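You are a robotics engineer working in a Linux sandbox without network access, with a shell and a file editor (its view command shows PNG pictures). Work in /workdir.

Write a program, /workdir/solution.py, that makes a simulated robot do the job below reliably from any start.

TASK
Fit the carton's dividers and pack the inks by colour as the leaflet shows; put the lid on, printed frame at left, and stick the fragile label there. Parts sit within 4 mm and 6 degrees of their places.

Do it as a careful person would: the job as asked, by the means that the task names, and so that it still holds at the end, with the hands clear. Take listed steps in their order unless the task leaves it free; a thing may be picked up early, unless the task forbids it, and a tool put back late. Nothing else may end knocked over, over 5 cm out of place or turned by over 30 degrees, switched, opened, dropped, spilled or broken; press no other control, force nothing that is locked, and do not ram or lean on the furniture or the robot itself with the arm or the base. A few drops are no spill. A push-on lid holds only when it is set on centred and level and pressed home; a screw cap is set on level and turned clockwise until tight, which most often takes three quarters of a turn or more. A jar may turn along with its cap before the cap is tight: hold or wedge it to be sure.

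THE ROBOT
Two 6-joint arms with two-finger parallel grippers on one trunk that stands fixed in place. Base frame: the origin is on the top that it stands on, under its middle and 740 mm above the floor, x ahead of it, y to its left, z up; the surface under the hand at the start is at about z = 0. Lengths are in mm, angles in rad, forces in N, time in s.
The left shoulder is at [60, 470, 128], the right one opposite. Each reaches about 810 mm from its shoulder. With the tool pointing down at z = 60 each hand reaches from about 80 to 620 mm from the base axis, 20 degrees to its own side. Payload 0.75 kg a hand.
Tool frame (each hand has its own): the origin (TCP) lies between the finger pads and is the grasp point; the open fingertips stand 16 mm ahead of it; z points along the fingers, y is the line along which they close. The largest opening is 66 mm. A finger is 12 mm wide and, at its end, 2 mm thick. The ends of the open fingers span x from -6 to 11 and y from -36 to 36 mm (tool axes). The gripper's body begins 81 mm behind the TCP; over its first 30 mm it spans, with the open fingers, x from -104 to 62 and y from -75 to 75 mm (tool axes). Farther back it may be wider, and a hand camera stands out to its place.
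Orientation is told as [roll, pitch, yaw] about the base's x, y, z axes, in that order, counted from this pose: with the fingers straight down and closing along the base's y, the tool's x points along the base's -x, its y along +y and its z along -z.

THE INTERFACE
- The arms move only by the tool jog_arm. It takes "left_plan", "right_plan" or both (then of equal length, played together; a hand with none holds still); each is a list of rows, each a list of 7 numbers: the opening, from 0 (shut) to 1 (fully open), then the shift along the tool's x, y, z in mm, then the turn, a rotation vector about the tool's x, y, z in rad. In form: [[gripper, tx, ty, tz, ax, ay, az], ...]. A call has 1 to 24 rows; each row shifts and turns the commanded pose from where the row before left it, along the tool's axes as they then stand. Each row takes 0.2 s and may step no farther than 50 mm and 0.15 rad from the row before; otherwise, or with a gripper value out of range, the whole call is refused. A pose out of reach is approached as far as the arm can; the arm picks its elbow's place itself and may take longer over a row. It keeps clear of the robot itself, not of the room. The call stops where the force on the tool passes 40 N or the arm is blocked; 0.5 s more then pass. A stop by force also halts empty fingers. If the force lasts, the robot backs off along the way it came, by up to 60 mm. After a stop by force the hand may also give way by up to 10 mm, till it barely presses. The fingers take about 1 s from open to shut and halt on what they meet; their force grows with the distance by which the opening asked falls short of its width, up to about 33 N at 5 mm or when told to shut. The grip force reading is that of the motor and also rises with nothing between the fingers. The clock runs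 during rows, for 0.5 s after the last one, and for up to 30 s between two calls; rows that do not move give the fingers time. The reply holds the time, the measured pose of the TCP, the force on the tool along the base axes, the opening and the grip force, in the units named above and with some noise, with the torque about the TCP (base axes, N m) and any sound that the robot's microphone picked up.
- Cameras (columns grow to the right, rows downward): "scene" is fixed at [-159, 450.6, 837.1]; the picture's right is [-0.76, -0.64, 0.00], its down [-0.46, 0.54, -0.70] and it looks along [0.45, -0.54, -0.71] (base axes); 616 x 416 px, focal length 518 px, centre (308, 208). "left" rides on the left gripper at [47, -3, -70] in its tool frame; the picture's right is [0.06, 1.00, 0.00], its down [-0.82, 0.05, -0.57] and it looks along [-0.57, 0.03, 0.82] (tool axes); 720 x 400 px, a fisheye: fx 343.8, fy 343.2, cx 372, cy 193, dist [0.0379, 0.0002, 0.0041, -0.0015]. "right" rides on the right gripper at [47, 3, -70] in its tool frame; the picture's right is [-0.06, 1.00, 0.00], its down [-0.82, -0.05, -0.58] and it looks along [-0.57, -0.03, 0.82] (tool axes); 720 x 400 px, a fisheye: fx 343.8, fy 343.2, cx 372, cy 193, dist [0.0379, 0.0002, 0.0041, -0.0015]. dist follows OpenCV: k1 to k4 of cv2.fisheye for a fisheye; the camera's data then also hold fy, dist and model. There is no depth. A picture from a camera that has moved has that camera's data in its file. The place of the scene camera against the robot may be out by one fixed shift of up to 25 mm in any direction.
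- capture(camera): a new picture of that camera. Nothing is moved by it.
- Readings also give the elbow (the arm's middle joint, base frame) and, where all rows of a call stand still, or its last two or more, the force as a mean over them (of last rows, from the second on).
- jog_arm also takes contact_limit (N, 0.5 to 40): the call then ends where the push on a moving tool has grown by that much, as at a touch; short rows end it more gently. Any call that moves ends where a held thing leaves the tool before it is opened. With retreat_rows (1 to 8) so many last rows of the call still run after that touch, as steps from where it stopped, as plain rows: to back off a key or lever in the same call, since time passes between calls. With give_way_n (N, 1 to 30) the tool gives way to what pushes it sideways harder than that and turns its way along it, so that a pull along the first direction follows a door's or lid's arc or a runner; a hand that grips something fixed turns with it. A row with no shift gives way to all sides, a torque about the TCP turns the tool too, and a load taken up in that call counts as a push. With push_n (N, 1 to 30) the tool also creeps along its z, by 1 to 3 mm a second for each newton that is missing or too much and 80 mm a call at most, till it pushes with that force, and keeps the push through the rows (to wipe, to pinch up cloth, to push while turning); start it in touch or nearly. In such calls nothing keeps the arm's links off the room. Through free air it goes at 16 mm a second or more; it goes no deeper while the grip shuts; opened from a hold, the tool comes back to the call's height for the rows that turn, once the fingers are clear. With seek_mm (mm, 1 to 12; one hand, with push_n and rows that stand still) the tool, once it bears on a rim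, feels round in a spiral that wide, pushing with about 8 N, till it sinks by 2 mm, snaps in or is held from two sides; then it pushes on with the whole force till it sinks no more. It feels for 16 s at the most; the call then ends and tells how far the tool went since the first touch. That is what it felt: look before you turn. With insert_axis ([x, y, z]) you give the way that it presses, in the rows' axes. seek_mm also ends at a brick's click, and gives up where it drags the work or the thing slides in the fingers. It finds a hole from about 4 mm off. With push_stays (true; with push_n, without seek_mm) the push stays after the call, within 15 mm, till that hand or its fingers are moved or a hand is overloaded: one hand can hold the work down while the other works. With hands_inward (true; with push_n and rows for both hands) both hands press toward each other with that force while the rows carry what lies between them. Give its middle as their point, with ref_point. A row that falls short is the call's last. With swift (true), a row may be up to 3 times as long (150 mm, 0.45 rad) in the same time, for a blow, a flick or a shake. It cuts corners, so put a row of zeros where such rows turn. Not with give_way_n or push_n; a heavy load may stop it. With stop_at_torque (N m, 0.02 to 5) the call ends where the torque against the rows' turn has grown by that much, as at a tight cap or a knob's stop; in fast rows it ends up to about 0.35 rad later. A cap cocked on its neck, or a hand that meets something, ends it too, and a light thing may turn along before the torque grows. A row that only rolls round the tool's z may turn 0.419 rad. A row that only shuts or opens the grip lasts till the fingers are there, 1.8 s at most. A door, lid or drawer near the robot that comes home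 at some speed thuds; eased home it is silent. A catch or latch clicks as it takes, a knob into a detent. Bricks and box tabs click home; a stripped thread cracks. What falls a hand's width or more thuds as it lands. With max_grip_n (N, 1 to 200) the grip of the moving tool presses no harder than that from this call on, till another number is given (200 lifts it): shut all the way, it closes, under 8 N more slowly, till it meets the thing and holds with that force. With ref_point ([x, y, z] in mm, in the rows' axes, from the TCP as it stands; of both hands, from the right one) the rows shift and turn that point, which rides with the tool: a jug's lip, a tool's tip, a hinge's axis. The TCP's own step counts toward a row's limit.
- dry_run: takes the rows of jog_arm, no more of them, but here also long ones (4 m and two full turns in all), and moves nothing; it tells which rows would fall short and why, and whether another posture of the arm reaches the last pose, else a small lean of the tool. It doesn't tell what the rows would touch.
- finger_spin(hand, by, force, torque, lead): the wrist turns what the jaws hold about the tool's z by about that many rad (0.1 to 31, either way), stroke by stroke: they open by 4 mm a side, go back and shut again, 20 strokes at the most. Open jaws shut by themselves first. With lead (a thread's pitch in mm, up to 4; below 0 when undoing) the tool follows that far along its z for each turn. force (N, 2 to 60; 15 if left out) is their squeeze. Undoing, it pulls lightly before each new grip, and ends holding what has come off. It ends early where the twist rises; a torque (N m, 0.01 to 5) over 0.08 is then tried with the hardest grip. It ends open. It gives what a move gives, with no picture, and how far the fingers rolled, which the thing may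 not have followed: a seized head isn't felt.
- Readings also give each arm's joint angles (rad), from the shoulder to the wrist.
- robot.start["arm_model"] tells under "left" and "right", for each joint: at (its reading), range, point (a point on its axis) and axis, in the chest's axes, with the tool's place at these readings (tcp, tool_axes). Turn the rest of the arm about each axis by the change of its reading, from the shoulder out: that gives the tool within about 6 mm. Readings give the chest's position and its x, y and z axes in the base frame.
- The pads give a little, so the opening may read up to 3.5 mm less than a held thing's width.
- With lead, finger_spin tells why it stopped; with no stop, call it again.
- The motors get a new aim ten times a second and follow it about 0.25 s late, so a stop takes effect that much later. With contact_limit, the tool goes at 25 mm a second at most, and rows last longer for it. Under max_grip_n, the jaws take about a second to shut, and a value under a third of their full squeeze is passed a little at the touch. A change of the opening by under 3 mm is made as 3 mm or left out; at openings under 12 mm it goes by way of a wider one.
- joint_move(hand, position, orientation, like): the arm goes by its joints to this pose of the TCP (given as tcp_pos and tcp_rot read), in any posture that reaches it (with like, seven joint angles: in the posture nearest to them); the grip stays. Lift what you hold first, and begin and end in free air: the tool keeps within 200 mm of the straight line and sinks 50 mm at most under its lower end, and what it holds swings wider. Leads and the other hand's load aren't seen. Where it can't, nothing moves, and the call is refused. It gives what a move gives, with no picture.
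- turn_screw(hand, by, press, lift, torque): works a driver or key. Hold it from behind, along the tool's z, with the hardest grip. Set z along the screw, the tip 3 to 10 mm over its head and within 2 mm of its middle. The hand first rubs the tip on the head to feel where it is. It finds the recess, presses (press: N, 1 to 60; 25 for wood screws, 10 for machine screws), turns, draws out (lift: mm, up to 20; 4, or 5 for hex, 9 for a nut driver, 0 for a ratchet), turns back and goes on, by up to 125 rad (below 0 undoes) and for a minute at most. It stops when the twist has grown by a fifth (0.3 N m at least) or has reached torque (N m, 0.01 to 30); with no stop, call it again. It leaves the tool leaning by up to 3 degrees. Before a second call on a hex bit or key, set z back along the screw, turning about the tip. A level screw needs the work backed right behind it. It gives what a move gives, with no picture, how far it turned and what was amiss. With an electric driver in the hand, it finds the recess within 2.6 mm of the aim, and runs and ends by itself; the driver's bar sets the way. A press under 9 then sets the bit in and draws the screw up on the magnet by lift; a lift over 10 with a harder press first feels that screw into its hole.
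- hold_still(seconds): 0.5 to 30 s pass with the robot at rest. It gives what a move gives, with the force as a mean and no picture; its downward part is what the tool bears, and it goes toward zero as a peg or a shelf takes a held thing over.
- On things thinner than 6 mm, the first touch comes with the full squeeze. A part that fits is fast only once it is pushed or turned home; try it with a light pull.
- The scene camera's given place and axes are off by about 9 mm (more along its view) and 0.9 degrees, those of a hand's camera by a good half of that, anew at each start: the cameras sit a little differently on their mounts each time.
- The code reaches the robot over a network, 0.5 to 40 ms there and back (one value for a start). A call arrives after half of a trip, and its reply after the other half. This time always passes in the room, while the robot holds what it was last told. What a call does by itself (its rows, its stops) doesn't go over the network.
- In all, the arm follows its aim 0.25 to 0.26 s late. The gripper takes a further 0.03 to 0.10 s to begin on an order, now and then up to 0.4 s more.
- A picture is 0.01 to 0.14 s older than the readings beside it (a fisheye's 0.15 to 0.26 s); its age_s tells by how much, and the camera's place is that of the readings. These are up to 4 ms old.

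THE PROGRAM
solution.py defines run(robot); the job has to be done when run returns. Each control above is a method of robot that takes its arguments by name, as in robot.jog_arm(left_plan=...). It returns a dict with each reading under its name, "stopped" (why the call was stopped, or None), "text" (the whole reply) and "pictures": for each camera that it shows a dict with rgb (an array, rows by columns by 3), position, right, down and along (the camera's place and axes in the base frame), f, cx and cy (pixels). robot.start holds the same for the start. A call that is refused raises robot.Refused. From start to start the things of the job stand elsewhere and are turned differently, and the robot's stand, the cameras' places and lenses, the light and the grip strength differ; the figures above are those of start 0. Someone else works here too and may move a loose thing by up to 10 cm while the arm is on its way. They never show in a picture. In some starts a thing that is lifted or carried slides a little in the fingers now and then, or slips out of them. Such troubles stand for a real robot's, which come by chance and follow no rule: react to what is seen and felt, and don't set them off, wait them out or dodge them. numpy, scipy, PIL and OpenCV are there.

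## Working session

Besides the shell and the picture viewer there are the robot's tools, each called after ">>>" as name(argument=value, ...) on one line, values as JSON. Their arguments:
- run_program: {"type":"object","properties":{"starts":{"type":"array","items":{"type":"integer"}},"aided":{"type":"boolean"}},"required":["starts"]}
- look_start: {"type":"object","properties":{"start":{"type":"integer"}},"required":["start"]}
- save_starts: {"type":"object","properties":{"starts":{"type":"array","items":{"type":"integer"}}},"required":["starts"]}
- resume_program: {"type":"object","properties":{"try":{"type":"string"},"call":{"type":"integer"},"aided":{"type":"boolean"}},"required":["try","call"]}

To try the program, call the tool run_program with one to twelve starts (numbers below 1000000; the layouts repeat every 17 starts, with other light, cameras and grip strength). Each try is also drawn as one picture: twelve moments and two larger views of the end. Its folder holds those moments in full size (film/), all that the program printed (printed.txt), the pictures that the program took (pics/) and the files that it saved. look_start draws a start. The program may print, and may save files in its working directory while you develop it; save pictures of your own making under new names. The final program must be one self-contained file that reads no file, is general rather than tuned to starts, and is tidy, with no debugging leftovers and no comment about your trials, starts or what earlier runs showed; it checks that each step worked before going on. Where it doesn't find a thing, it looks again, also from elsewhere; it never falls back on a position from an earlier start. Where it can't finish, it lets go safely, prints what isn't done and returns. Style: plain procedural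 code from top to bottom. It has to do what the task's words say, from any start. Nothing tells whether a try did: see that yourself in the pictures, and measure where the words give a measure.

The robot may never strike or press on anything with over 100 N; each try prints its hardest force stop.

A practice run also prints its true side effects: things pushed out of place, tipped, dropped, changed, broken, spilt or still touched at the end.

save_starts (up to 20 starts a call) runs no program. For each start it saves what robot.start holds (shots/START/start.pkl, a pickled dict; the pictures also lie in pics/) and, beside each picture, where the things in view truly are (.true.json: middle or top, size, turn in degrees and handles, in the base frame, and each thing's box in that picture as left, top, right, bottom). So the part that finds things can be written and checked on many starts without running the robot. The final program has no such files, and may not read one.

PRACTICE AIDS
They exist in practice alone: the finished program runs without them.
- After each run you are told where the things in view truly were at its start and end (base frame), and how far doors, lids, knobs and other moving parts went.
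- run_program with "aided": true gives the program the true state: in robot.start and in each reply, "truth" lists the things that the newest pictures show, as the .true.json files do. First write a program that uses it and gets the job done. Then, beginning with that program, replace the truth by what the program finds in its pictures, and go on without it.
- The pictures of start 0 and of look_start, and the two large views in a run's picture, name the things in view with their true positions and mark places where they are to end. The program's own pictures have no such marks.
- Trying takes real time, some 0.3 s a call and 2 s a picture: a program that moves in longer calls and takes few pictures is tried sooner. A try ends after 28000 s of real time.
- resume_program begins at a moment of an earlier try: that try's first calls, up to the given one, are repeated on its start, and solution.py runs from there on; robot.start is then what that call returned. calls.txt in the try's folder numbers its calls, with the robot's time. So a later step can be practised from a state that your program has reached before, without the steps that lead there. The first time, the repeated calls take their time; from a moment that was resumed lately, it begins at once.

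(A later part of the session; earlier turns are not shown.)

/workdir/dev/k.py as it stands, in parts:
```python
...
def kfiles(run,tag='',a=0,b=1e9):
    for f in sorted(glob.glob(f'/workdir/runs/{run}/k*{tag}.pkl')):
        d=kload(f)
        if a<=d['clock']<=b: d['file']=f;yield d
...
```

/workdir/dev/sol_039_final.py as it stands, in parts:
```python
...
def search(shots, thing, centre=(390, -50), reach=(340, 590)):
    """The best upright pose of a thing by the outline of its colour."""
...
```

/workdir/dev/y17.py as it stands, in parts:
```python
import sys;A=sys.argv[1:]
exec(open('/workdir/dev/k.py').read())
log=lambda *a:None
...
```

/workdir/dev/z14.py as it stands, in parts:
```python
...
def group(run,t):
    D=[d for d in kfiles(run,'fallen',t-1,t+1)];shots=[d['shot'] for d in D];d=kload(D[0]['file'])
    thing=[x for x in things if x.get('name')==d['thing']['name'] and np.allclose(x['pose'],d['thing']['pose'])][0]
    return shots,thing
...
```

```bash
cd /workdir && cat src/30_cal.py src/60_label.py; cat dev/k.py; ls runs/040_start87 | head -80; cat runs/040_start87/log.txt | cut -c1-200 | head -70
```

```text
# ---------------------------------------------------------------- calibration

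def misfit(sighting, expected):
    """A sighting's distance from the pose expected in the camera's frame, in standard deviations."""
    if "weight" not in sighting:
        turn = sighting["seen_as"][:3, :3].T
        sway = np.r_[np.cross(inv(sighting["seen_as"])[:3, 3], turn.T).T, turn] * 0.002
        covariance = sighting["covariance"] + sway @ sway.T + np.diag([0.3] * 3 + [4e-6] * 3)
        sighting["weight"] = inv(np.linalg.cholesky(covariance))
    return sighting["weight"] @ twist(inv(sighting["seen_as"]) @ expected)


def calibrate(sightings, marks):
    """Finds the arms' errors, and the places of the things in marks, that agree best with all sightings."""
    before = [thing["pose"] for thing in marks]

    def residuals(values):
        for hand, errors in zip(SIDE, np.split(values[:36], 2)):
            arms[hand]["errors"] = errors * ERROR_SPREAD
        for thing, old, (x, y, yaw) in zip(marks, before, values[36:].reshape(-1, 3)):
            thing["pose"] = old @ upright(10 * x, 10 * y, 0, 0.05 * yaw)
        found = [values[:36], 0.1 * values[36:]]
        for sighting in sightings:
            shot = sighting["shot"]
            if sighting["thing"]["kind"] == "fingers":
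                expected = inv(mount(shot["hand"], arms[shot["hand"]]["errors"]))
            else:
                expected = inv(camera(shot)) @ sighting["thing"]["pose"]
            found.append(misfit(sighting, expected))
        return np.concatenate(found)

    values = np.concatenate([arms[hand]["errors"] / ERROR_SPREAD for hand in SIDE] + [np.zeros(3 * len(marks))])
    for loss in ("soft_l1", "cauchy"):
        values = least_squares(residuals, values, loss=loss, f_scale=2.5, max_nfev=12, ftol=1e-3).x
    return residuals(values)[len(values):].reshape(-1, 6)


def sight_fingers(shots):
    """The fingers stand still in a hand's pictures, so they show cleanly in the mean of these."""
    hand = shots[0]["hand"]
    image = np.minimum(np.mean([shot["lens"]["rgb"] for shot in shots], 0), 90).astype(np.float32)
    shot = dict(shots[0], image=image, free=np.pad(np.ones_like(image[3:-3, 3:-3, 0]), 3))
    fingers = {"kind": "fingers", "opening": shot["opening"]}
    return sight(shot, fingers, inv(mount(hand, arms[hand]["errors"])), (7, 7, 7, 0.02, 0.02, 0.02))


# ---------------------------------------------------------------- keeping track of the things

def quality(sighting):
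    """The share of a sighting's edge points that fit, marked down if little of the thing shows."""
    return sighting["fit"] * min(1, sighting["share"] / 0.45) if sighting else 0


def sight_at(shot, thing, place, doubt=3.0):
    """A sighting of a thing that stands upright near that place, or None."""
    return sight(shot, thing, inv(camera(shot)) @ place, (doubt, doubt, 1.5, 0.01, 0.01, doubt / 100), 0.005)


def good_sightings(shots, thing, place):
    return [sighting for sighting in (sight_at(shot, thing, place, 5) for shot in shots) if quality(sighting) > 0.85]


def standing(sightings, near):
    """The upright pose, as high as near, that agrees best with the sightings."""
    def residuals(values):
        place = near @ upright(*values[:2], 0, values[2])
        return np.concatenate([misfit(seen, inv(camera(seen["shot"])) @ place) for seen in sightings] + [[values[2]]])

    x, y, yaw = least_squares(residuals, np.zeros(3), loss="soft_l1", f_scale=2.5).x
    return near @ upright(x, y, 0, yaw)


def put_at(thing, place):
    """Notes a thing's new pose; what sits in it goes along."""
    thing["pose"] = place
    for other in things:
        if other.get("holder") is thing:
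            put_at(other, place @ other["seat"])


def is_vacant(thing, place):
    """Whether a thing that seems to stand at a place is not just a part of some other thing there."""
    kind = KINDS[thing["kind"]]
    x, y, length, _ = kind["plan"][0]
    ridge = grid(x + np.linspace(-0.5, 0.5, 9) * length, np.array([y]), kind["levels"][-1] + 5)
    return np.median(gaps(carried(place, ridge), apart_from(thing))) > 8


def refresh(shot, thing, least):
    """Finds a thing in a picture: where it was, with at least that quality, or else clearly nearby.
    Tells whether that worked."""
    place, sighting = thing["pose"], sight_at(shot, thing, thing["pose"])
    first = quality(sighting)  # DEV
    if quality(sighting) < 0.85:
        other_place = search([shot], thing, place[:2, 3], (230, 230))
        other = sight_at(shot, thing, other_place, 5)
        if quality(other) > quality(sighting) + 0.08 and is_vacant(thing, standing([other], other_place)):
            place, sighting = other_place, other
    log("      refresh", thing["name"], "%.2f %.2f" % (first, quality(sighting)), "moved %.1f" % (distance(standing([sighting], place), thing["pose"]) if sighting else -1))
    if quality(sighting) < (least if distance(place, thing["pose"]) < 15 else 0.75):
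        return False
    put_at(thing, standing([sighting], place))
    return True


def redness(sighting, points):
    """How much redder than its ground the print at these points of a thing is; None if they are hidden."""
    shot = sighting["shot"]
    pixels = project(shot["lens"], carried(sighting["seen_as"], points))
    if np.mean(sample(shot["free"], pixels)) < 0.9:
        return None
    colours = sample(shot["image"], pixels) + 8
    return np.diff(np.percentile(np.log(colours[..., 0] / colours[..., 1]), [25, 90]))[0]


def print_side(sighting):
    """Above zero if the thing's red print shows on the side where it belongs, below zero if on the other."""
    if sighting["thing"]["kind"] == "carton":
        points, out = grid(np.arange(-84, 80, 1.5), np.arange(6, 30, 1.5), -46.5)[..., [0, 2, 1]], np.array([0, -1, 0])
    else:
        points, out = grid(np.arange(46, 86, 2), np.arange(-20, 21, 2), 50), UP
    eye, total = inv(sighting["seen_as"])[:3, 3], 0
    for sign in (1, -1):
        turn = np.array([sign, sign, 1])
        sight_line = eye - points.mean((0, 1)) * turn
        red = redness(sighting, points * turn)
        if red is not None and sight_line @ (out * turn) > 0.2 * norm(sight_line):
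            total += sign * np.clip(red / 0.04 - 2, -1, 1)
    return total


def print_round(place, sightings):
    """The pose of the carton or the lid, turned half round if its print shows on the wrong side."""
    log("      print", sum(map(print_side, sightings)))
    return place @ upright(0, 0, 0, np.pi * (sum(map(print_side, sightings)) < 0))


def add_things(kind, colour, count, shots):
    """Enters the things of a kind that the pictures show best, and gives their sightings."""
    known, tried = len(things), []
    while len(tried) < count + 2 and sum(len(seen) > 3 for _, seen in tried) < count:
        thing = {"kind": kind, "colour": colour, "name": colour + " ink" if kind == "bottle" else kind}
        thing["pose"] = search(shots, thing)
        tried.append((thing, good_sightings(shots, thing, thing["pose"])))
        things.append(thing)
    world.setdefault("dbg", []).append([len(t[1]) for t in tried])
    best = [(thing, seen) for thing, seen in sorted(tried, key=lambda pair: -len(pair[1]))[:count] if seen]
    things[known:] = [thing for thing, _ in best]
    if len(best) < count:
        raise Stuck("not found: " + tried[0][0]["name"])
    for thing, seen in best:
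        thing["pose"] = standing(seen, thing["pose"])
    return [sighting for _, seen in best for sighting in seen]


def take_pictures(shift):
    """Photographs the whole table with both hands, from places shifted by that many mm."""
    shots = []
    for hand, side in SIDE.items():
        for x, y, z, yaw, lean in SURVEY[hand]:
            travel(hand, pointing((x + shift, y - side * shift, z), yaw - side * shift / 100, lean))
            shots.append(capture(hand))
        park(hand)
    return shots


def read_table(shots):
    """Calibrates both arms and finds every thing of the job."""
    things[:] = [{"kind": "trunk", "pose": np.eye(4)}]
    sightings = [sight_fingers([shot for shot in shots if shot["hand"] == hand]) for hand in SIDE]
    calibrate(sightings, [])
    carton, rough = {"kind": "carton", "colour": "card"}, []
    for shot in shots:
        place = search([develop(shot)], carton)
        sighting = sight(shot, carton, inv(camera(shot)) @ place, (8, 8, 3, 0.06, 0.06, 0.08), 0.08)
        if quality(sighting) > 0.88:
            rough.append(sighting)
            carton.setdefault("pose", place)
    if len({sighting["shot"]["hand"] for sighting in rough}) < 2:
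        raise Stuck("not found: carton")
    calibrate(sightings + rough, [carton])

    for kind, colour in (("carton", "card"), ("rack", "card"), ("label", "red"), ("lid", "white")):
        sightings += add_things(kind, colour, 1, shots)
        world[kind] = things[-1]
    calibrate(sightings, things[1:])
    for thing in (world["carton"], world["lid"]):
        thing["pose"] = print_round(thing["pose"], [sighting for sighting in sightings if sighting["thing"] is thing])
    world["label"]["pose"] = facing_like(world["label"]["pose"], upright(0, 0, 0, -np.pi / 2))
    world["feeder"] = {"kind": "feeder", "holder": world["label"], "seat": upright(0, 46, -KINDS["label"]["foot"])}
    things.append(world["feeder"])
    put_at(world["label"], world["label"]["pose"])
    for _, y, length, _ in KINDS["rack"]["plan"]:
        kind = "long divider" if length > 100 else "short divider"
        things.append({"kind": kind, "name": kind, "colour": "card", "pose": world["rack"]["pose"] @ upright(0, y, 0)})
    for colour in INK:
        add_things("bottle", colour, 2, shots)
    world["mat"] = {"kind": "mat", "colour": "navy"}
    world["mat"]["pose"] = search(shots, world["mat"], world["carton"]["pose"][:2, 3], (200, 300))


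# ---------------------------------------------------------------- the label

def fingertip(point, yaw, lean):
    """Tool pose with the lower corner of the shut fingers' tip at that point."""
    return pointing(point, yaw, lean) @ pose((-8, 0, -15.5))


def pressing(hand, frame, spots, leans, other_tool):
    """The handiest tool poses, all turned alike, for pressing on these spots of a frame beside the other tool."""
    others = apart_from(world["label"])
    ways = [[frame @ fingertip((x, y, 0), yaw, lean) for x, y in spots]
            for yaw in np.radians(np.arange(0, 360, 30)) for lean in leans]
    marks = [min(comfort(hand, raised(tool, 10), 0, others) + min(hand_gap(tool, other_tool, 6), 25) for tool in tools)
             for tools in ways]
    return ways[np.argmax(marks)]


def press(hand, tool):
    """Sets the shut fingertips down at a pose, and leaves them pressing there."""
    arms[hand]["opening"] = 0
    if not travel(hand, raised(tool, 35), 150, make_way=False):
        raise Stuck("could not press on the lid")
    approach(hand, raised(tool, 35), raised(tool, 12))
    slide(hand, raised(tool, -8), 4, 0)
    log("   pin", hand, (tool_now(hand) - tool)[:3, 3], joints(hand))


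def lay_label():
    """Takes the label from its feeder and holds it down in the lid's frame. Gives the plan."""
    label, lid = world["label"], world["lid"]
    for _ in range(3):
        try:
            plan = take(label, label_goal(lid))
            probe(plan, "lifted")
            if not hover(plan, lid, inv(lid["pose"]) @ label_goal(lid)):
                break
            above, laid = (place @ inv(plan["held"]) for place in way_in(KINDS["label"]["way_in"], label_goal(lid)))
            line_up(plan["hand"], above, laid, 1.1)
            return plan
        except Slipped as slip:
            recover(slip.args[0], label)
    raise Stuck("could not bring the label to the lid")


def rub_down(place):
    """The left hand presses the label on all over, while the right one keeps the lid from tipping."""
    spots = sorted(((x, y) for x in (-14, 0, 14) for y in range(-30, 31, 15)), key=lambda spot: np.hypot(*spot))
    hold, = pressing("right", place, [(60 - FRAME_X, 0)], (0.6, 0.8), place @ fingertip((14, 0, 0), 0, 0.2))
    dabs = pressing("left", place, spots, (0.15, 0.35), hold)
    press("right", hold)
    press("left", dabs[0])
    for last, dab in zip(dabs, dabs[1:]):
        follow("left", [raised(last, z) for z in (3, 14)], 0)
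        slide("left", raised(dab, 14))
        follow("left", [raised(dab, z) for z in (7, 0, -7, -7)], 0)
    for hand in SIDE:
        slide(hand, raised(tool_now(hand), 35))


def stick_label():
    """One hand lays the label in the lid's frame, the other pins it while the first lets go; then it is pressed on."""
    label, lid, plan = world["label"], world["lid"], lay_label()
    hand, helper, goal, tool = plan["hand"], OTHER[plan["hand"]], label_goal(lid), tool_now(plan["hand"])
    del world["feeder"]["holder"]
    log("   laid", twist(inv(goal) @ tool @ plan["held"]) * (1, 1, 1, 57, 57, 57))
    pin, = pressing(helper, goal, [(-0.5 * carried(plan["grip"], PAD)[0], 10)], (0.35, 0.55), tool)
    press(helper, pin)
    log("   pinned", twist(inv(goal) @ tool_now(hand) @ plan["held"]) * (1, 1, 1, 57, 57, 57))
    arms[hand]["holds"] = None
    set_fingers(hand, 6)
    back = -tool[:3, 2] * (1, 1, 0) / norm(tool[:2, 2])
    slide(hand, pose(32 * back + UP) @ tool, 3, 0)
    slide(hand, pose(50 * back + 50 * UP) @ tool)
    slide(helper, raised(pin, 25))
    label.update(pose=goal, holder=lid, seat=inv(lid["pose"]) @ goal)
    park(helper)
    park(hand)
    rub_down(goal)
    seated = is_seated("left", label, lid)
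    probe(plan, "done")
    if not seated:
        raise Stuck("the label does not sit in its frame")
__name__='x';exec(open('/workdir/dev/off.py').read())
for f in ('40_plan','50_do','60_label','95_dev'): exec(open(f'/workdir/src/{f}.py').read())
def kload(f):
    d=pickle.load(open(f,'rb'));arms.update(d['arms']);things[:]=d['things'];d['shot']=develop(d['shot'])
    for t in things+[d['thing']]:
        if t['kind']=='fallen bottle': t.update(kind='bottle',askew=True,pose=t['pose']@np.array([[0,0,1,-39],[0,1,0,0],[-1,0,0,19],[0,0,0,1.]]))
        if t['kind']=='carton': world['carton']=t
    return d
def kfiles(run,tag='',a=0,b=1e9):
    for f in sorted(glob.glob(f'/workdir/runs/{run}/k*{tag}.pkl')):
        d=kload(f)
        if a<=d['clock']<=b: d['file']=f;yield d
def around(d,point,w=100,h=70,z=3):
    u,v=pixels_of(d['shot'],np.array([point],float))[0].astype(int);im=np.pad(np.asarray(d['shot']['lens']['rgb']),((300,300),(300,300),(0,0)))
    im=cv2.resize(im[v+300-h:v+300+h,u+300-w:u+300+w][::-1,::-1],None,fx=z,fy=z,interpolation=cv2.INTER_CUBIC).copy()
    cv2.putText(im,'%d %s'%(d['clock'],d['tag']),(3,14),0,.5,(255,255,0),1);return im
calls.txt
data.pkl
film
film.png
k001_look.pkl
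k002_hover.pkl
k003_look.pkl
k004_look.pkl
k005_look.pkl
k006_hover.pkl
k007_watch.pkl
k008_look.pkl
k009_look.pkl
k010_hover.pkl
k011_watch.pkl
k012_look.pkl
k013_seated.pkl
k014_look.pkl
k015_look.pkl
k016_hover.pkl
k017_watch.pkl
k018_watch.pkl
k019_watch.pkl
k020_watch.pkl
k021_watch.pkl
k022_watch.pkl
k023_watch.pkl
k024_look.pkl
k025_hover.pkl
k026_watch.pkl
k027_watch.pkl
k028_watch.pkl
k029_watch.pkl
k030_watch.pkl
k031_watch.pkl
k032_watch.pkl
k033_look.pkl
k034_hover.pkl
k035_watch.pkl
k036_watch.pkl
k037_watch.pkl
k038_watch.pkl
k039_watch.pkl
k040_watch.pkl
k041_watch.pkl
k042_look.pkl
k043_hover.pkl
k044_watch.pkl
k045_watch.pkl
k046_watch.pkl
k047_watch.pkl
k048_watch.pkl
k049_watch.pkl
k050_watch.pkl
k051_look.pkl
k052_hover.pkl
k053_watch.pkl
k054_watch.pkl
k055_watch.pkl
k056_watch.pkl
k057_watch.pkl
k058_watch.pkl
k059_watch.pkl
k060_look.pkl
k061_hover.pkl
k062_watch.pkl
k063_watch.pkl
k064_watch.pkl
k065_watch.pkl
k066_watch.pkl
k067_watch.pkl
k068_watch.pkl
k069_look.pkl
k070_look.pkl
k071_look.pkl
k072_look.pkl
k073_look.pkl
log.txt
pics
printed.txt
   80       print -3.0
   80       print -10.0
   80 survey [[13], [10], [9], [5], [10, 6], [11, 9], [8, 5], [7, 8]]
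   80 CHECK survey
  104       refresh carton 1.00 1.00 moved 0.8
  107       hover carton ('1.00 0.45', array([ 0.5, -0.1,  0. ]))
  114 take carton right mark 24 lean 0.0 2.3 [ 0.3  0.2 -1.3]
  126    lower end [-0.  -0.3] height -0.6
  127       eased [-0.3 -0.3 -0.5]
  132       refresh carton 1.00 1.00 moved 0.7
  132     done true-est [0. 0. 0.] yaw 1 tilt 0 | carton [-1.1  3.6  0.5]
  141       refresh carton 1.00 1.00 moved 0.6
  144       refresh long divider 0.98 0.98 moved 1.0
  147       hover long divider ('1.00 0.65', array([-0. ,  0.2, -0. ]))
  152 take long divider left mark 17 lean 0.3 2.3 [0.2 0.3 0.3]
  160       refresh carton 1.00 1.00 moved 0.5
  160     before true-est [ 0.3 -0.3  0.3] yaw 1 tilt 12 | carton [-1.1  3.   0.5]
  160       in hand 0.82 [ 1.6 -0.1  1.1 -0.1 -0.2 -0. ]
  160     over true-est [ 0.4  1.  -1.1] yaw 1 tilt 12 | carton [-1.1  3.   0.5]
  163 STOP left stopped in row 3 (left hand): the held thing left the tool; the commanded pose is now the measured one
  163 SLIPPED long divider (array([275.4, -45.1,  77.7]), array([375.1, 131.3,   6. ]))
  166       refresh long divider 0.98 0.98 moved 3.6
  167       refresh long divider 0.78 0.78 moved 1.3
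  170       hover long divider ('0.68 0.65', array([-0. ,  2.1,  1.1]))
  175 take long divider left mark 18 lean 0.3 2.1 [ 2.6 -0.1  0. ]
  179       refresh carton 1.00 1.00 moved 0.6
  179     before true-est [-0.1  6.7 28.4] yaw 0 tilt 29 | carton [-1.1  3.   0.5]
  179       in hand 0.47 [-15.2  -0.3  -4.7   0.2  12.5   0.4]
  179     over true-est [-0.1  6.7 28.4] yaw 0 tilt 29 | carton [-1.1  3.   0.5]
  183       e0 [ 1.   0.1 -0.4]
  194    lower end [ 1.4 -0.3] height -3.5
  194       eased [ 1.2 -0.2 -3.3]
  199       refresh carton 1.00 1.00 moved 0.8
  199       seated 0.79 [ 0.   1.2  1.9 -1.3 -0.4  1.7] [-0.3  2.3  1.8]
  199     done true-est [ 1.  -1.  25.5] yaw 2 tilt 17 | carton [-1.   3.6  0.5]
  206       refresh carton 0.98 0.98 moved 0.8
  209       refresh short divider 0.90 0.90 moved 2.8
  211       hover short divider ('1.00 1.00', array([-2.3, -0.2,  0.3]))
  217 take short divider right mark -8 lean 0.6 2.1 [-0.5  0.6 -1.1]
  227       refresh carton 0.94 0.94 moved 0.7
  227     before true-est [2.5 0.  0.7] yaw 1 tilt 0 | carton [-0.8  4.3  0.5]
  227       in hand 0.74 [ 1.7  0.3  1.5 -0.2 -1.1  0.3]
  227     over true-est [ 1.2 -0.3 -0.8] yaw 0 tilt 0 | carton [-0.8  4.3  0.5]
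  229       e0 [-0.2  2.8 29.4]
  229    lower end [0.6 3.6] height 85.8
  229       eased [ 0.4  4.2 85.5]
  229 BLOCKED short divider
  229     blocked true-est [ 1.  -0.8 -0. ] yaw -0 tilt 1 | carton [-0.8  4.3 -0.5]
  232       refresh carton 0.96 0.96 moved 0.7
  232     before true-est [ 0.8 -0.4  0. ] yaw 0 tilt 0 | carton [-0.7  4.2  0.5]
  232       in hand 0.75 [-0.3 -0.   0.5 -0.1 -0.1  0.1]
  232     over true-est [ 1.2 -0.4 -0.5] yaw 0 tilt 0 | carton [-0.7  4.2  0.5]
  236       e0 [1.4 2.  6.3]
  236    lower end [1.9 2.6] height 62.5
  237       eased [ 1.9  2.6 62.7]
  237 BLOCKED short divider
  237     blocked true-est [ 1.4 -0.4 -0.2] yaw -0 tilt 1 | carton [-0.7  4.2 -0.5]
  240       refresh carton 0.96 0.96 moved 0.7
  240     before true-est [ 1.7 -0.5 -0.7] yaw 0 tilt 1 | carton [-0.7  4.3  0.5]
  240       in hand 0.76 [ 0.8  0.   0.5 -0.2 -1.3  0.2]
  240     over true-est [ 1.4 -0.5 -1.2] yaw -0 tilt 1 | carton [-0.7  4.3  0.5]
  244       e0 [2.2 1.  7.2]
  244    lower end [2.7 1.2] height 63.5
  245       eased [ 1.8  2.4 62.8]
  245 BLOCKED short divider
  245     blocked true-est [ 1.4 -1.1  0.7] yaw -0 tilt 1 | carton [-0.7  4.3 -0.5]
  248       refresh carton 0.96 0.96 moved 0.7
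  248     before true-est [ 1.2 -0.5 -1. ] yaw 0 tilt 1 | carton [-0.7  4.4  0.5]
  248       in hand 0.79 [ 0.5  0.1  1.2 -0.  -2.  -0.1]
  248     over true-est [ 1.4 -0.6 -2.1] yaw 1 tilt 1 | carton [-0.7  4.4  0.5]
```

```bash
cd /workdir && cat > dev/w20.py <<'E'
exec(open('/workdir/dev/k.py').read())
ims=[]
for d in kfiles('040_start87',a=159,b=200):
    s=d['shot']; im=np.asarray(s['lens']['rgb']).copy()
    cv2.putText(im,'%d %s'%(d['clock'],d['tag']),(3,14),0,.5,(255,255,0),1)
    ims.append(im)
print(len(ims))
while len(ims)%2: ims.append(ims[0]*0)
M=np.vstack([np.hstack(ims[i:i+2]) for i in range(0,len(ims),2)])
cv2.imwrite('/tmp/m.png',M[...,::-1])
E
python3 dev/w20.py
```

```text
7
```

View /tmp/m.png

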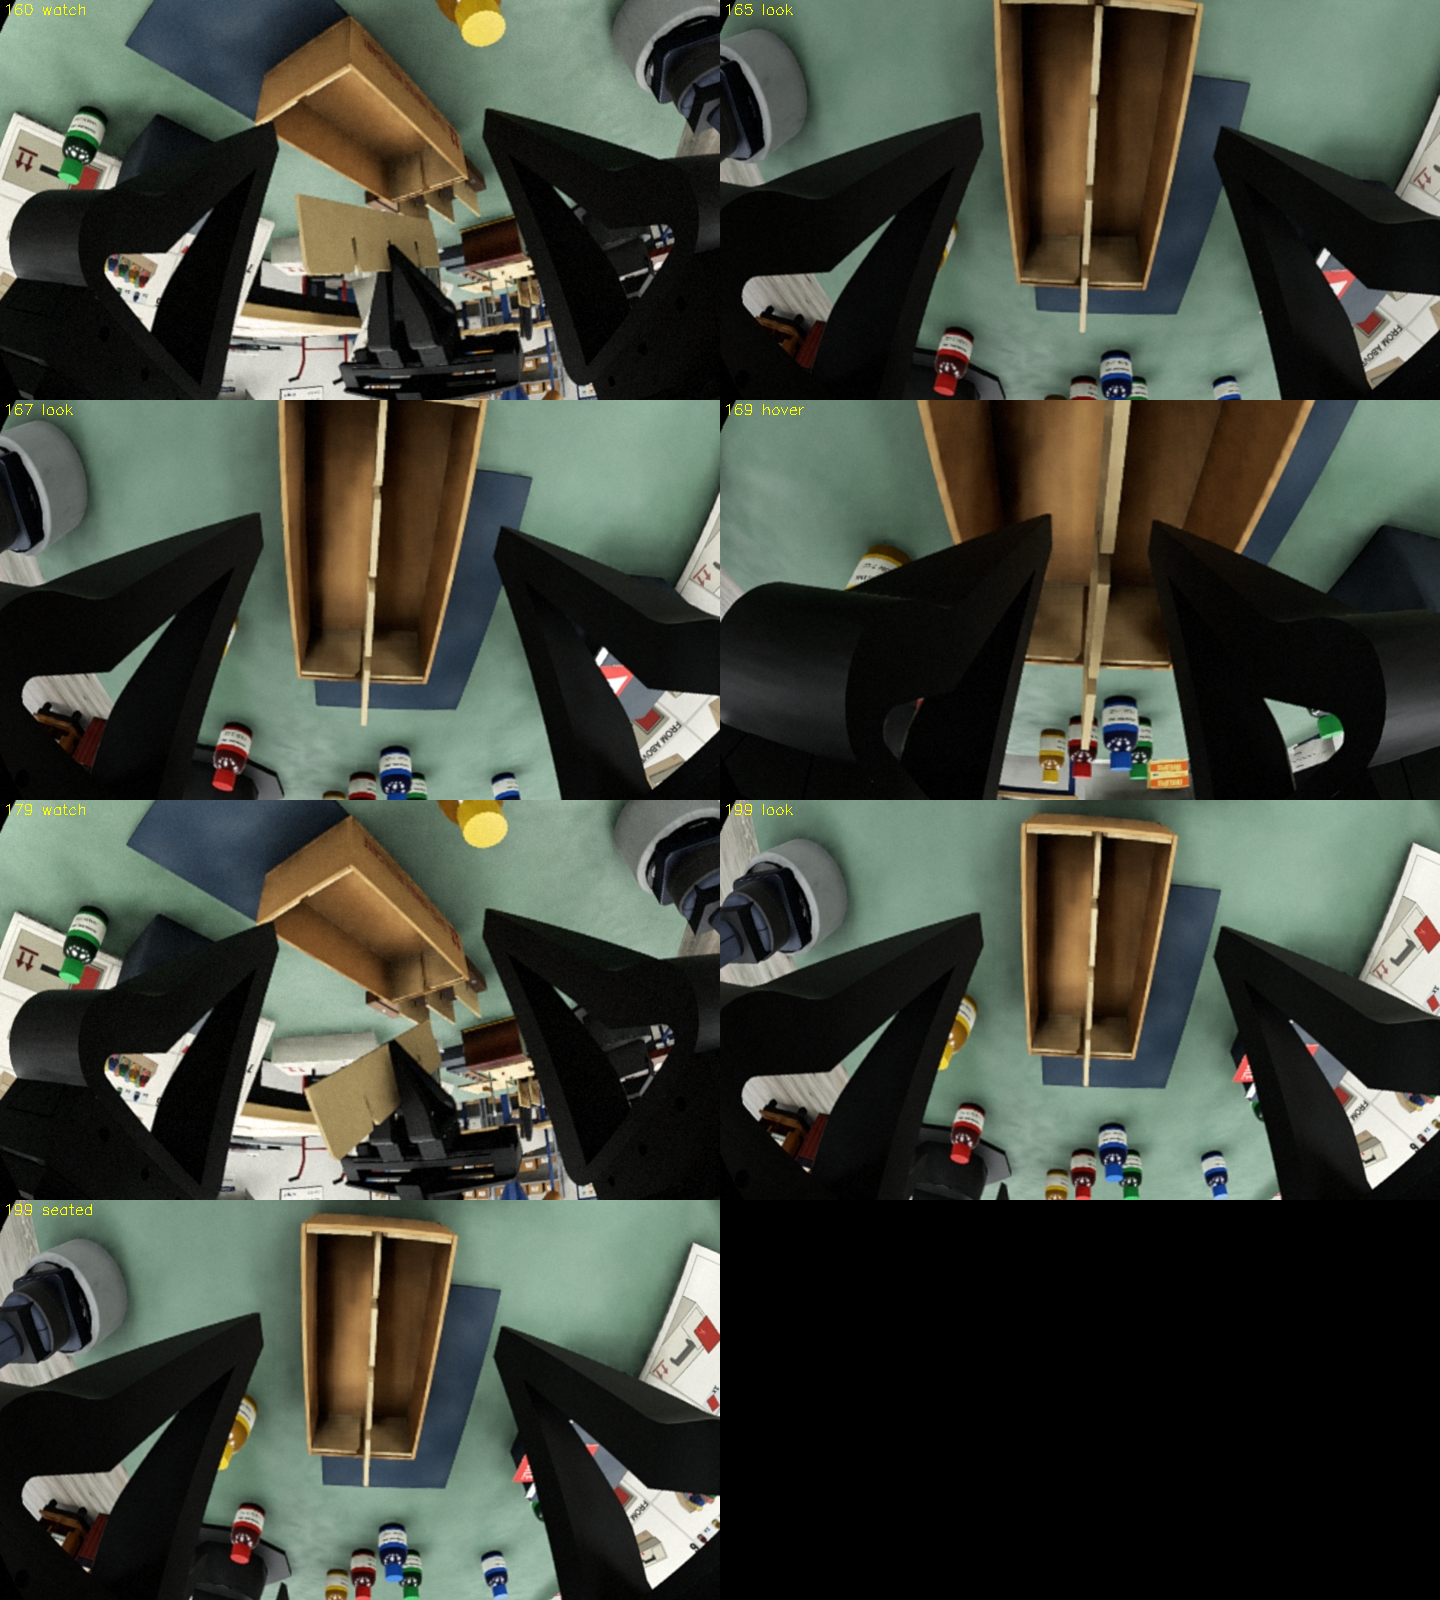

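```bash
cd /workdir && cat > dev/w21.py <<'E'
import glob,re,collections,numpy as np
Q=collections.defaultdict(list)
for f in sorted(glob.glob('runs/03[2-8]_start*/log.txt')+glob.glob('runs/040_start*/log.txt')):
    name=None
    for l in open(f):
        m=re.search(r' take (.*?) (left|right) mark',l)
        if m: name=m.group(1)
        m=re.search(r'^\s*(\d+)\s+in hand ([\d.]+) (.*)',l)
        if m: Q[name].append((float(m.group(2)),f.split('/')[1],m.group(1),m.group(3)[:60]))
for k,v in Q.items():
    q=np.array([x[0] for x in v]);print(k,len(q),np.percentile(q,[0,1,5,25,50,75]).round(2),'<0.5:',(q<=.5).sum(),'<0.6',(q<.6).sum(),'<0.65',(q<.65).sum())
    for x in sorted(v)[:10]: print('    ',x)
E
python3 dev/w21.py; ls runs | sed 's/_.*//' | uniq -c | tail -12; df -h /workdir | tail -1
```

```text
long divider 72 [0.47 0.6  0.75 0.81 0.85 0.88] <0.5: 1 <0.6 1 <0.65 1
     (0.47, '040_start87', '179', '[-15.2  -0.3  -4.7   0.2  12.5   0.4]')
     (0.66, '038_start80', '230', '[ 20.5   1.7   1.2  -0.2 -13.5  -0.3]')
     (0.69, '035_start13', '192', '[-1.3  1.2 -4.6  0.1 -6.5  0.7]')
     (0.73, '038_start80', '201', '[-13.2  -0.9  -1.    0.1  -3.6  -0.2]')
     (0.76, '035_start13', '174', '[ 1.9 -0.1  1.4 -0.1 -0.3  0. ]')
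     (0.76, '038_start83', '173', '[-0.4 -0.5  1.9 -0.  -0.3  0.3]')
     (0.76, '038_start91', '179', '[-0.   0.3 -0.   0.2 -0.2  0.3]')
     (0.77, '032_start64', '176', '[ 0.1  0.3  1.4 -0.   0.1  0.2]')
     (0.78, '034_start2', '164', '[ 1.   0.4 -0.5  0.   0.5  0.3]')
     (0.79, '033_start6', '162', '[ 1.   0.   1.2 -0.  -0.1  0.1]')
short divider 228 [0.41 0.56 0.69 0.76 0.8  0.85] <0.5: 2 <0.6 3 <0.65 4
     (0.41, '040_start87', '762', '[-10.5   0.    0.   -0.1   0.8  -0.2]')
     (0.42, '040_start87', '615', '[ 0.6  0.2 -2.2 -0.  -5.3  0.1]')
     (0.53, '040_start87', '786', '[-3.  -0.  -0.3 -0.1  0.1 -0.1]')
     (0.64, '032_start52', '226', '[-1.  -0.  -0.4  0.2  1.4  0.2]')
     (0.65, '038_start88', '220', '[ 0.3  0.2 -0.5  0.2  0.1  0.1]')
     (0.66, '034_start4', '220', '[-0.6 -0.5  2.3  0.1  0.6  0.1]')
     (0.66, '038_start91', '304', '[ 1.4 -0.2 -1.1 -0.  -1.9 -0. ]')
     (0.68, '032_start45', '267', '[-0.2 -0.1  1.8  0.1 -0.1 -0.2]')
     (0.69, '036_start69', '234', '[-0.1 -0.5  0.1  0.2  0.1  0.2]')
     (0.69, '036_start69', '272', '[-1.6  0.1  1.1  0.2  0.2 -0.2]')
lid 44 [0.3  0.31 0.59 0.65 0.67 0.69] <0.5: 2 <0.6 3 <0.65 9
     (0.3, '040_start88', '756', '[-16.1   1.3  -5.2  -0.9   0.5   1.2]')
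     (0.32, '040_start88', '742', '[-7.  -0.  -3.9 -0.6 -0.7  0.2]')
     (0.59, '038_start91', '831', '[-0.7  0.6 -0.  -0.  -0.3 -0.2]')
     (0.6, '035_start7', '1062', '[ 1.  -0.2  2.8 -0.4 -0.1 -0.2]')
     (0.62, '032_start44', '752', '[-1.5 -0.4  1.  -0.3 -0.4 -0.2]')
     (0.62, '032_start52', '673', '[ 0.9 -1.   1.8 -0.1 -0.1 -0.1]')
     (0.62, '032_start67', '692', '[-1.  -0.2  1.2 -0.1 -0.4 -0.2]')
     (0.63, '035_start13', '1417', '[-0.6  0.   1.8  0.1 -0.5 -0.1]')
     (0.64, '036_start76', '684', '[-1.6  0.   1.2 -0.  -0.4 -0.3]')
     (0.65, '034_start8', '927', '[ 0.1 -0.3  2.3  0.1 -0.1 -0.2]')
label 41 [0.8  0.8  0.81 0.85 0.86 0.88] <0.5: 0 <0.6 0 <0.65 0
     (0.8, '032_start52', '715', '[-0.1  0.7  1.5] -2.0454379997048306 azimuth 1.05')
     (0.8, '038_start80', '874', '[ 0.5 -2.4  1.3] -1.9913857499413155 azimuth 0.55')
     (0.81, '032_start46', '790', '[1.  1.5 1.9] 0.6448064816577407 azimuth 0.55')
     (0.82, '032_start43', '744', '[1.3 0.4 0.7] 0.16623590355182766 azimuth 0.55')
     (0.82, '036_start75', '734', '[0.6 0.2 1.3] -0.1664344284703625 azimuth 0.3000000000000000')
     (0.83, '034_start8', '967', '[ 1.7 -0.5  1. ] -0.1406427725889952 azimuth 0.3000000000000')
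     (0.83, '036_start76', '725', '[ 1.9 -1.6  0.1] -1.3620790260574738 azimuth 0.3000000000000')
     (0.83, '038_start89', '752', '[ 0.8 -1.2  0.8] -0.733745214607466 azimuth 0.30000000000000')
     (0.84, '038_start81', '842', '[-1.3 -0.1  0.7] 0.418789075302265 azimuth 2.591592653589793')
     (0.84, '040_start81', '803', '[-1.1 -0.3  1.1] 0.11349956003209918 azimuth 2.5915926535897')
      6 029
     12 030
     12 031
     12 032
      6 033
      8 034
      8 035
     12 036
      1 037
     12 038
     12 039
      4 040
/dev/vda        252G   18G   64G  22% /
```

```bash
cd /workdir && awk '$1>=690 && $1<=800' runs/040_start88/log.txt | cut -c1-170; cat > dev/w22.py <<'E'
exec(open('/workdir/dev/k.py').read())
ims=[]
for d in kfiles('040_start88',a=715,b=790):
    s=d['shot']; im=np.asarray(s['lens']['rgb']).copy()
    cv2.putText(im,'%d %s %s'%(d['clock'],d['tag'],d['file'][-14:]),(3,14),0,.5,(255,255,0),1)
    ims.append(im)
print(len(ims))
while len(ims)%2: ims.append(ims[0]*0)
M=np.vstack([np.hstack(ims[i:i+2]) for i in range(0,len(ims),2)])
cv2.imwrite('/tmp/m.png',M[...,::-1])
E
python3 dev/w22.py
```

```text
  690       e0 [-1.2  1.   3.6]
  695       e0 [0.2 1.4 3.4]
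  695    lower end [0.5 2. ] height 2.4
  696       eased [0.1 1.2 2.4]
  705       refresh carton 0.93 0.93 moved 0.7
  705       seated 1.00 [ 1.6  0.2  0.1 -0.5  1.3 -0. ] [3.4 0.8 0.1]
  705 NOTE doubt red ink
  708       refresh carton 0.86 0.86 moved 0.5
  708       seated 1.00 [ 1.3  0.8  0.1 -0.6  1.   0. ] [2.6 1.6 0.1]
  708     done true-est [0.8 1.6 1.5] yaw 0 tilt 0 | carton [ 2.  -2.4 -0.5]
  708 CHECK bottles
  708 T shallow carton [271.0, -5.0, 30.0] -90.0 0
  708 T long divider [272.0, -5.0, 30.0] -90.0 0
  708 T short divider [272.0, -51.0, 30.0] 2.0 0
  708 T short divider [272.0, -5.0, 30.0] 0.0 0
  708 T short divider [272.0, 40.0, 30.0] 0.0 0
  708 T red ink bottle [249.0, 64.0, 46.0] -157.0 0
  708 T yellow ink bottle [293.0, -74.0, 46.0] -117.0 0
  708 T green ink bottle [249.0, -27.0, 46.0] 93.0 0
  708 T blue ink bottle [293.0, 15.0, 46.0] -4.0 0
  708 T green ink bottle [294.0, 62.0, 46.0] 158.0 0
  708 T blue ink bottle [250.0, -72.0, 46.0] 68.0 0
  708 T red ink bottle [293.0, -27.0, 46.0] -78.0 0
  708 T yellow ink bottle [250.0, 18.0, 46.0] -13.0 0
  708 T carton lid [555.0, 230.0, 38.0] -98.0 0
  708 T fragile label [444.0, -133.0, 75.0] -82.0 0
  720       refresh carton 0.81 0.81 moved 0.4
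  725       refresh lid 0.94 0.94 moved 1.1
  728       hover lid ('0.90 0.55', array([-0.7,  0.3, -0.1]))
  733 take lid left mark 37 lean 0.2 10.5 [ 1.3  1.  -0.9]
  742       refresh carton 0.52 0.52 moved 0.5
  742     before true-est [-4.3 -0.1  4.3] yaw 1 tilt 10 | carton [ 2.1 -2.8 -0.5]
  742       in hand 0.32 [-7.  -0.  -3.9 -0.6 -0.7  0.2]
  742     over true-est [-4.3 -0.1  4.3] yaw 1 tilt 10 | carton [ 2.1 -2.8 -0.5]
  744       e0 [ 1.6  1.2 30.9]
  744    lower end [1.9 0.6] height 56.9
  745       eased [ 2.9  0.1 57.5]
  745 BLOCKED lid
  745     blocked true-est [-4.5 -0.5  4.5] yaw 0 tilt 9 | carton [ 2.1 -2.8 -0.5]
  756       refresh carton 0.55 0.55 moved 0.6
  756     before true-est [-5.4 -1.   5.2] yaw 0 tilt 11 | carton [ 2.3 -2.7 -0.5]
  756       in hand 0.30 [-16.1   1.3  -5.2  -0.9   0.5   1.2]
  756     over true-est [-5.4 -1.   5.2] yaw 0 tilt 11 | carton [ 2.3 -2.7 -0.5]
  760       e0 [ 1.6 -0.2 -0.6]
  764    lower end [-2.1 -1.8] height -5.3
  765       eased [-2.1 -1.8 -5.3]
  770       refresh lid 0.90 0.90 moved 2.2
  770       seated 0.91 [-0.2 -0.3 -2.1 -0.1  0.1 -0. ] [ 0.  -0.1 -2.1]
  770     done true-est [ 0.2 -0.2  0. ] yaw -0 tilt 0 | carton [ 2.3 -2.7 -0.5]
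  770 CHECK lid
  773       refresh label 1.00 1.00 moved 0.4
  785       hover label ('1.00 1.00', array([-0.6,  0.1, -0.2]))
  791 take label right mark 5 lean 1.4 0.4 [-0.8 -0.5 -0.2]
  792     lifted true-est [-3.6 -0.8  0.3] yaw -2 tilt 12 | carton [ 2.3 -2.7 -0.5]
9
```

View /tmp/m.png

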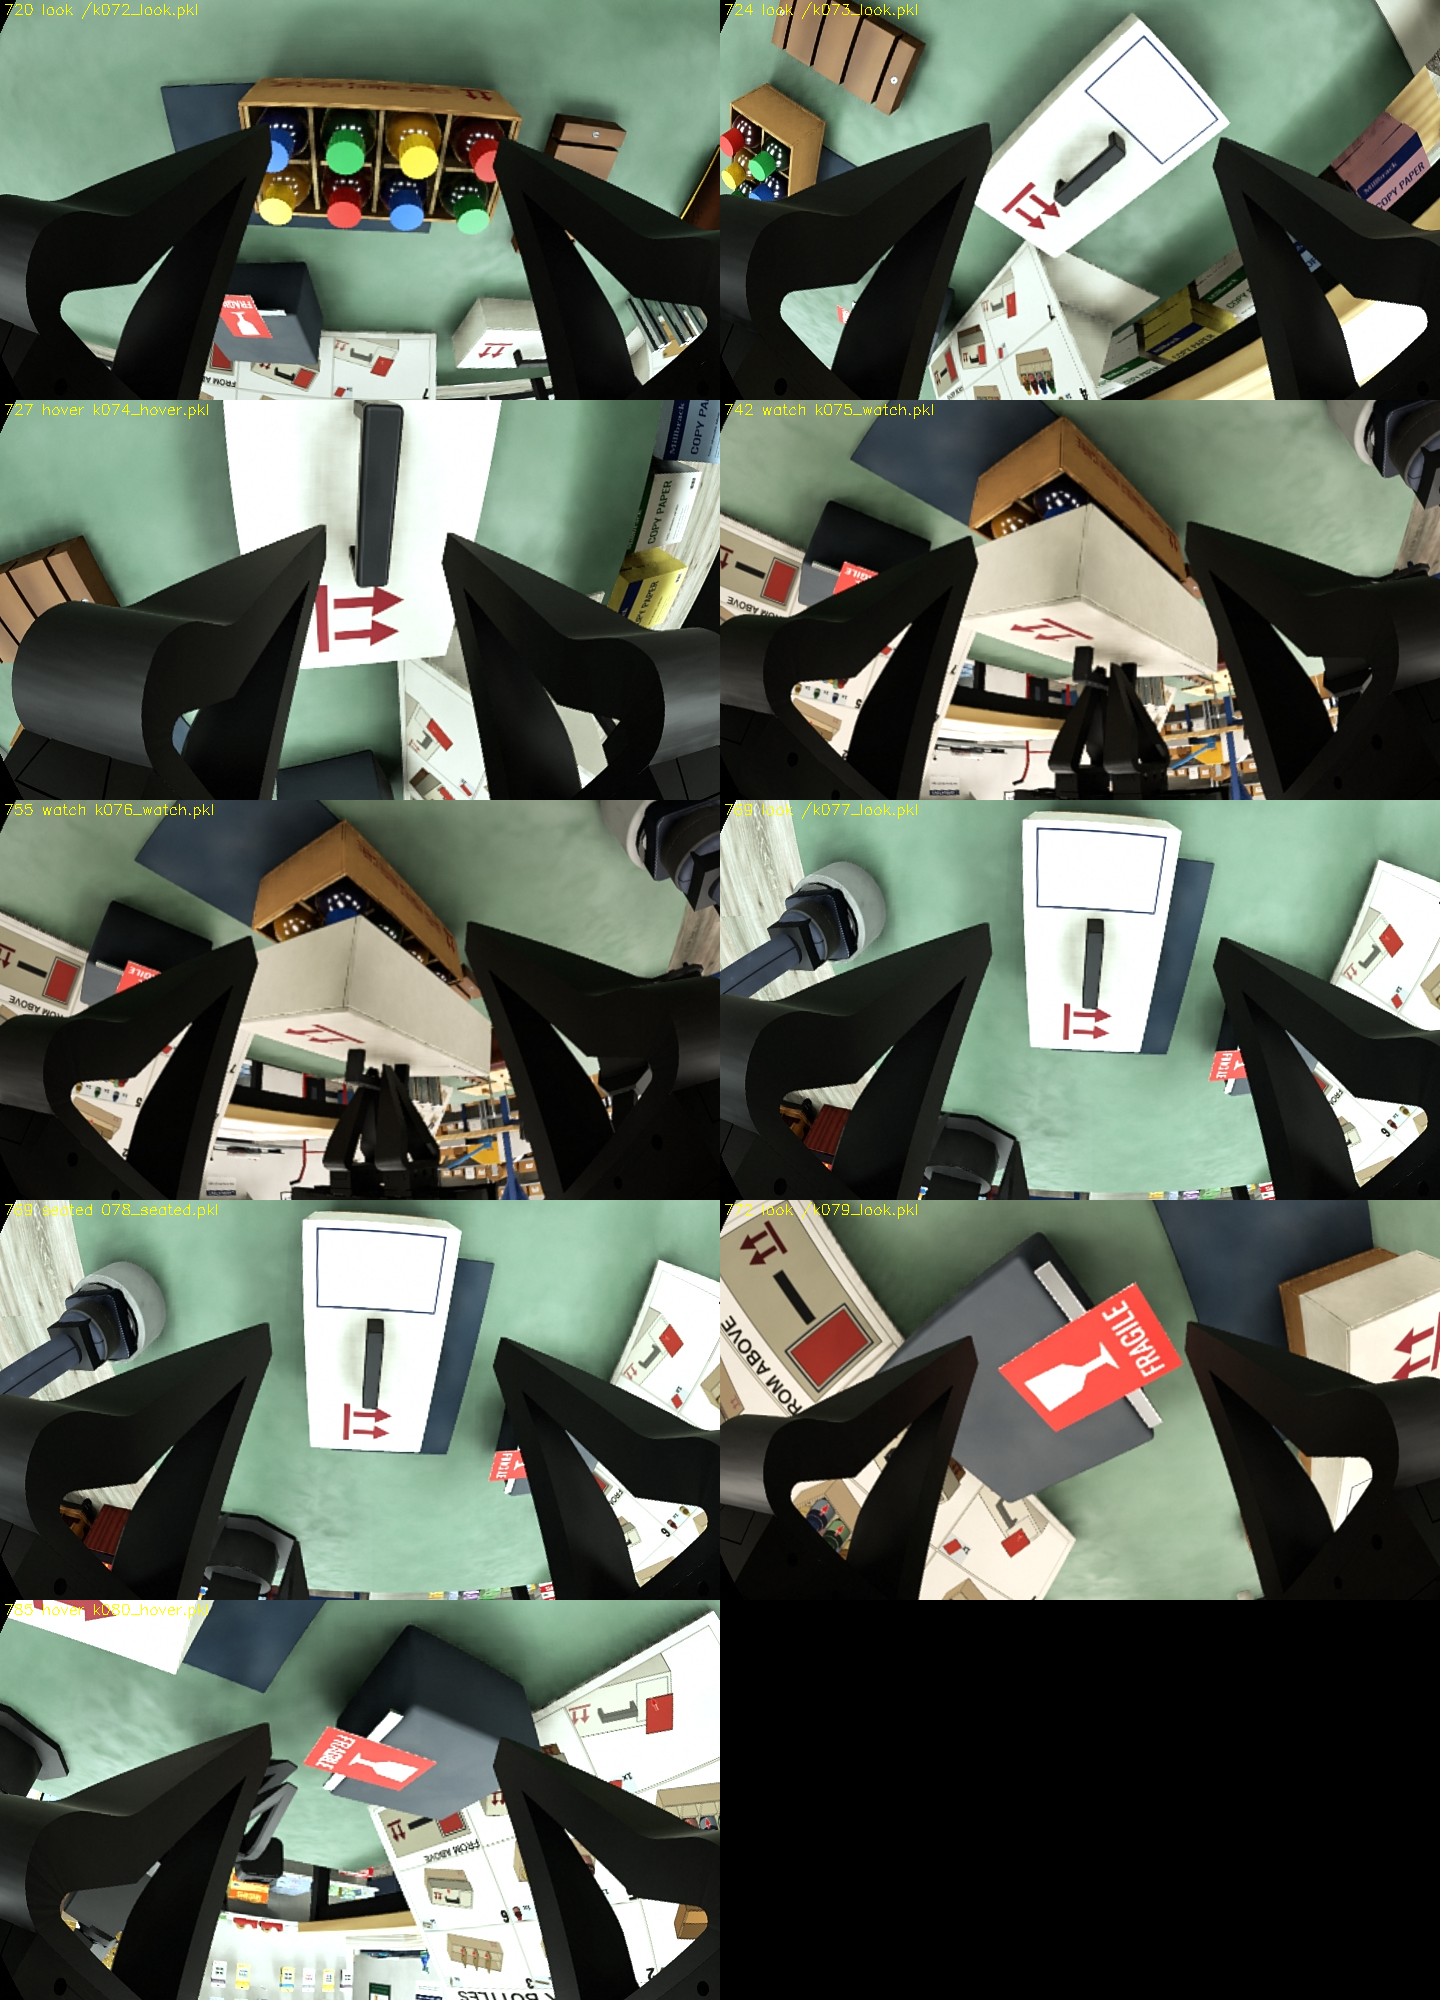

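```bash
cd /workdir; cp -r src src_039; cat dev/xb.py dev/ed.py dev/build.sh; cat dev/x13.py | head -60; grep -n "left the tool" -B3 -A6 runs/040_start87/calls.txt | cut -c1-220 | head -40
```

```text
def begin(robot, f):
    dev_start(robot)
    d = pickle.load(open(f, "rb"))
    arms.update(d["arms"]); things[:] = d["things"]
    world.update(robot=robot, reply=robot.start)
    for t in things:
        if t["kind"] in ("carton", "lid", "label", "rack", "feeder"): world[t["kind"]] = t
    return d
def rel(plan, goal):
    return twist(inv(goal) @ tool_now(plan["hand"]) @ plan["held"]) * (1, 1, 1, 57, 57, 57)
def fixaim():
    for h in SIDE:
        if np.shape(arms[h]["aim"]) == (6,): arms[h].update(at=joints(h), aim=forward(h, arms[h]["aim"]))
def sub(f,a,b):
    f='/workdir/src/'+f;s=open(f).read(); assert s.count(a)==1,(f,a,s.count(a)); open(f,'w').write(s.replace(a,b))
def func(f,name,new):
    import re
    f='/workdir/src/'+f;s=open(f).read();a=s.index('def %s('%name);m=re.search(r'\n\n\n(?=\S)',s[a:]);b=a+m.start() if m else len(s.rstrip('\n'))
    open(f,'w').write(s[:a]+new.strip('\n')+s[b:] if new else s[:a]+s[b:].lstrip('\n'))
#!/bin/sh
cd /workdir; cat src/[0-9]*.py > solution.py; python3 -c "import ast;ast.parse(open('solution.py').read())"; wc -l solution.py

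# ---- EXPERIMENT: let go of some things on the way to practise the recovery
_take_route = take_route
DROP = np.random.default_rng(int(time.time() * 1000) % 100000)
def take_route(hand, path):
    plan = arms[hand]["holds"]
    thing = plan and plan["thing"]
    if not plan or thing["kind"] not in ("bottle", "lid") or thing.get("dropped"):
        return _take_route(hand, path)
    local = [(inv(world["carton"]["pose"]) @ true_tool(hand, q, arms[hand]["errors"]) @ plan["held"])[:3, 3] for q in path]
    over = [k for k, p in enumerate(local) if abs(p[0]) < 94 and abs(p[1]) < 46]
    if not over or over[0] == 0:
        return _take_route(hand, path)
    thing["dropped"] = True
    if thing["kind"] == "bottle" and DROP.random() > 0.4:
        return _take_route(hand, path)
    at = int(DROP.integers(0, len(path) + 2))
    def feed():
        for k, q in enumerate((path + path[-1:] * 5)[:at + 3]):
            if k >= at: arms[hand]["opening"] = plan["width"] + 12
            yield q
    log("NOTE DROP", thing["name"], at, len(path), local[min(at, len(local) - 1)])
    drive(hand, feed())
    raise Slipped(hand)
```

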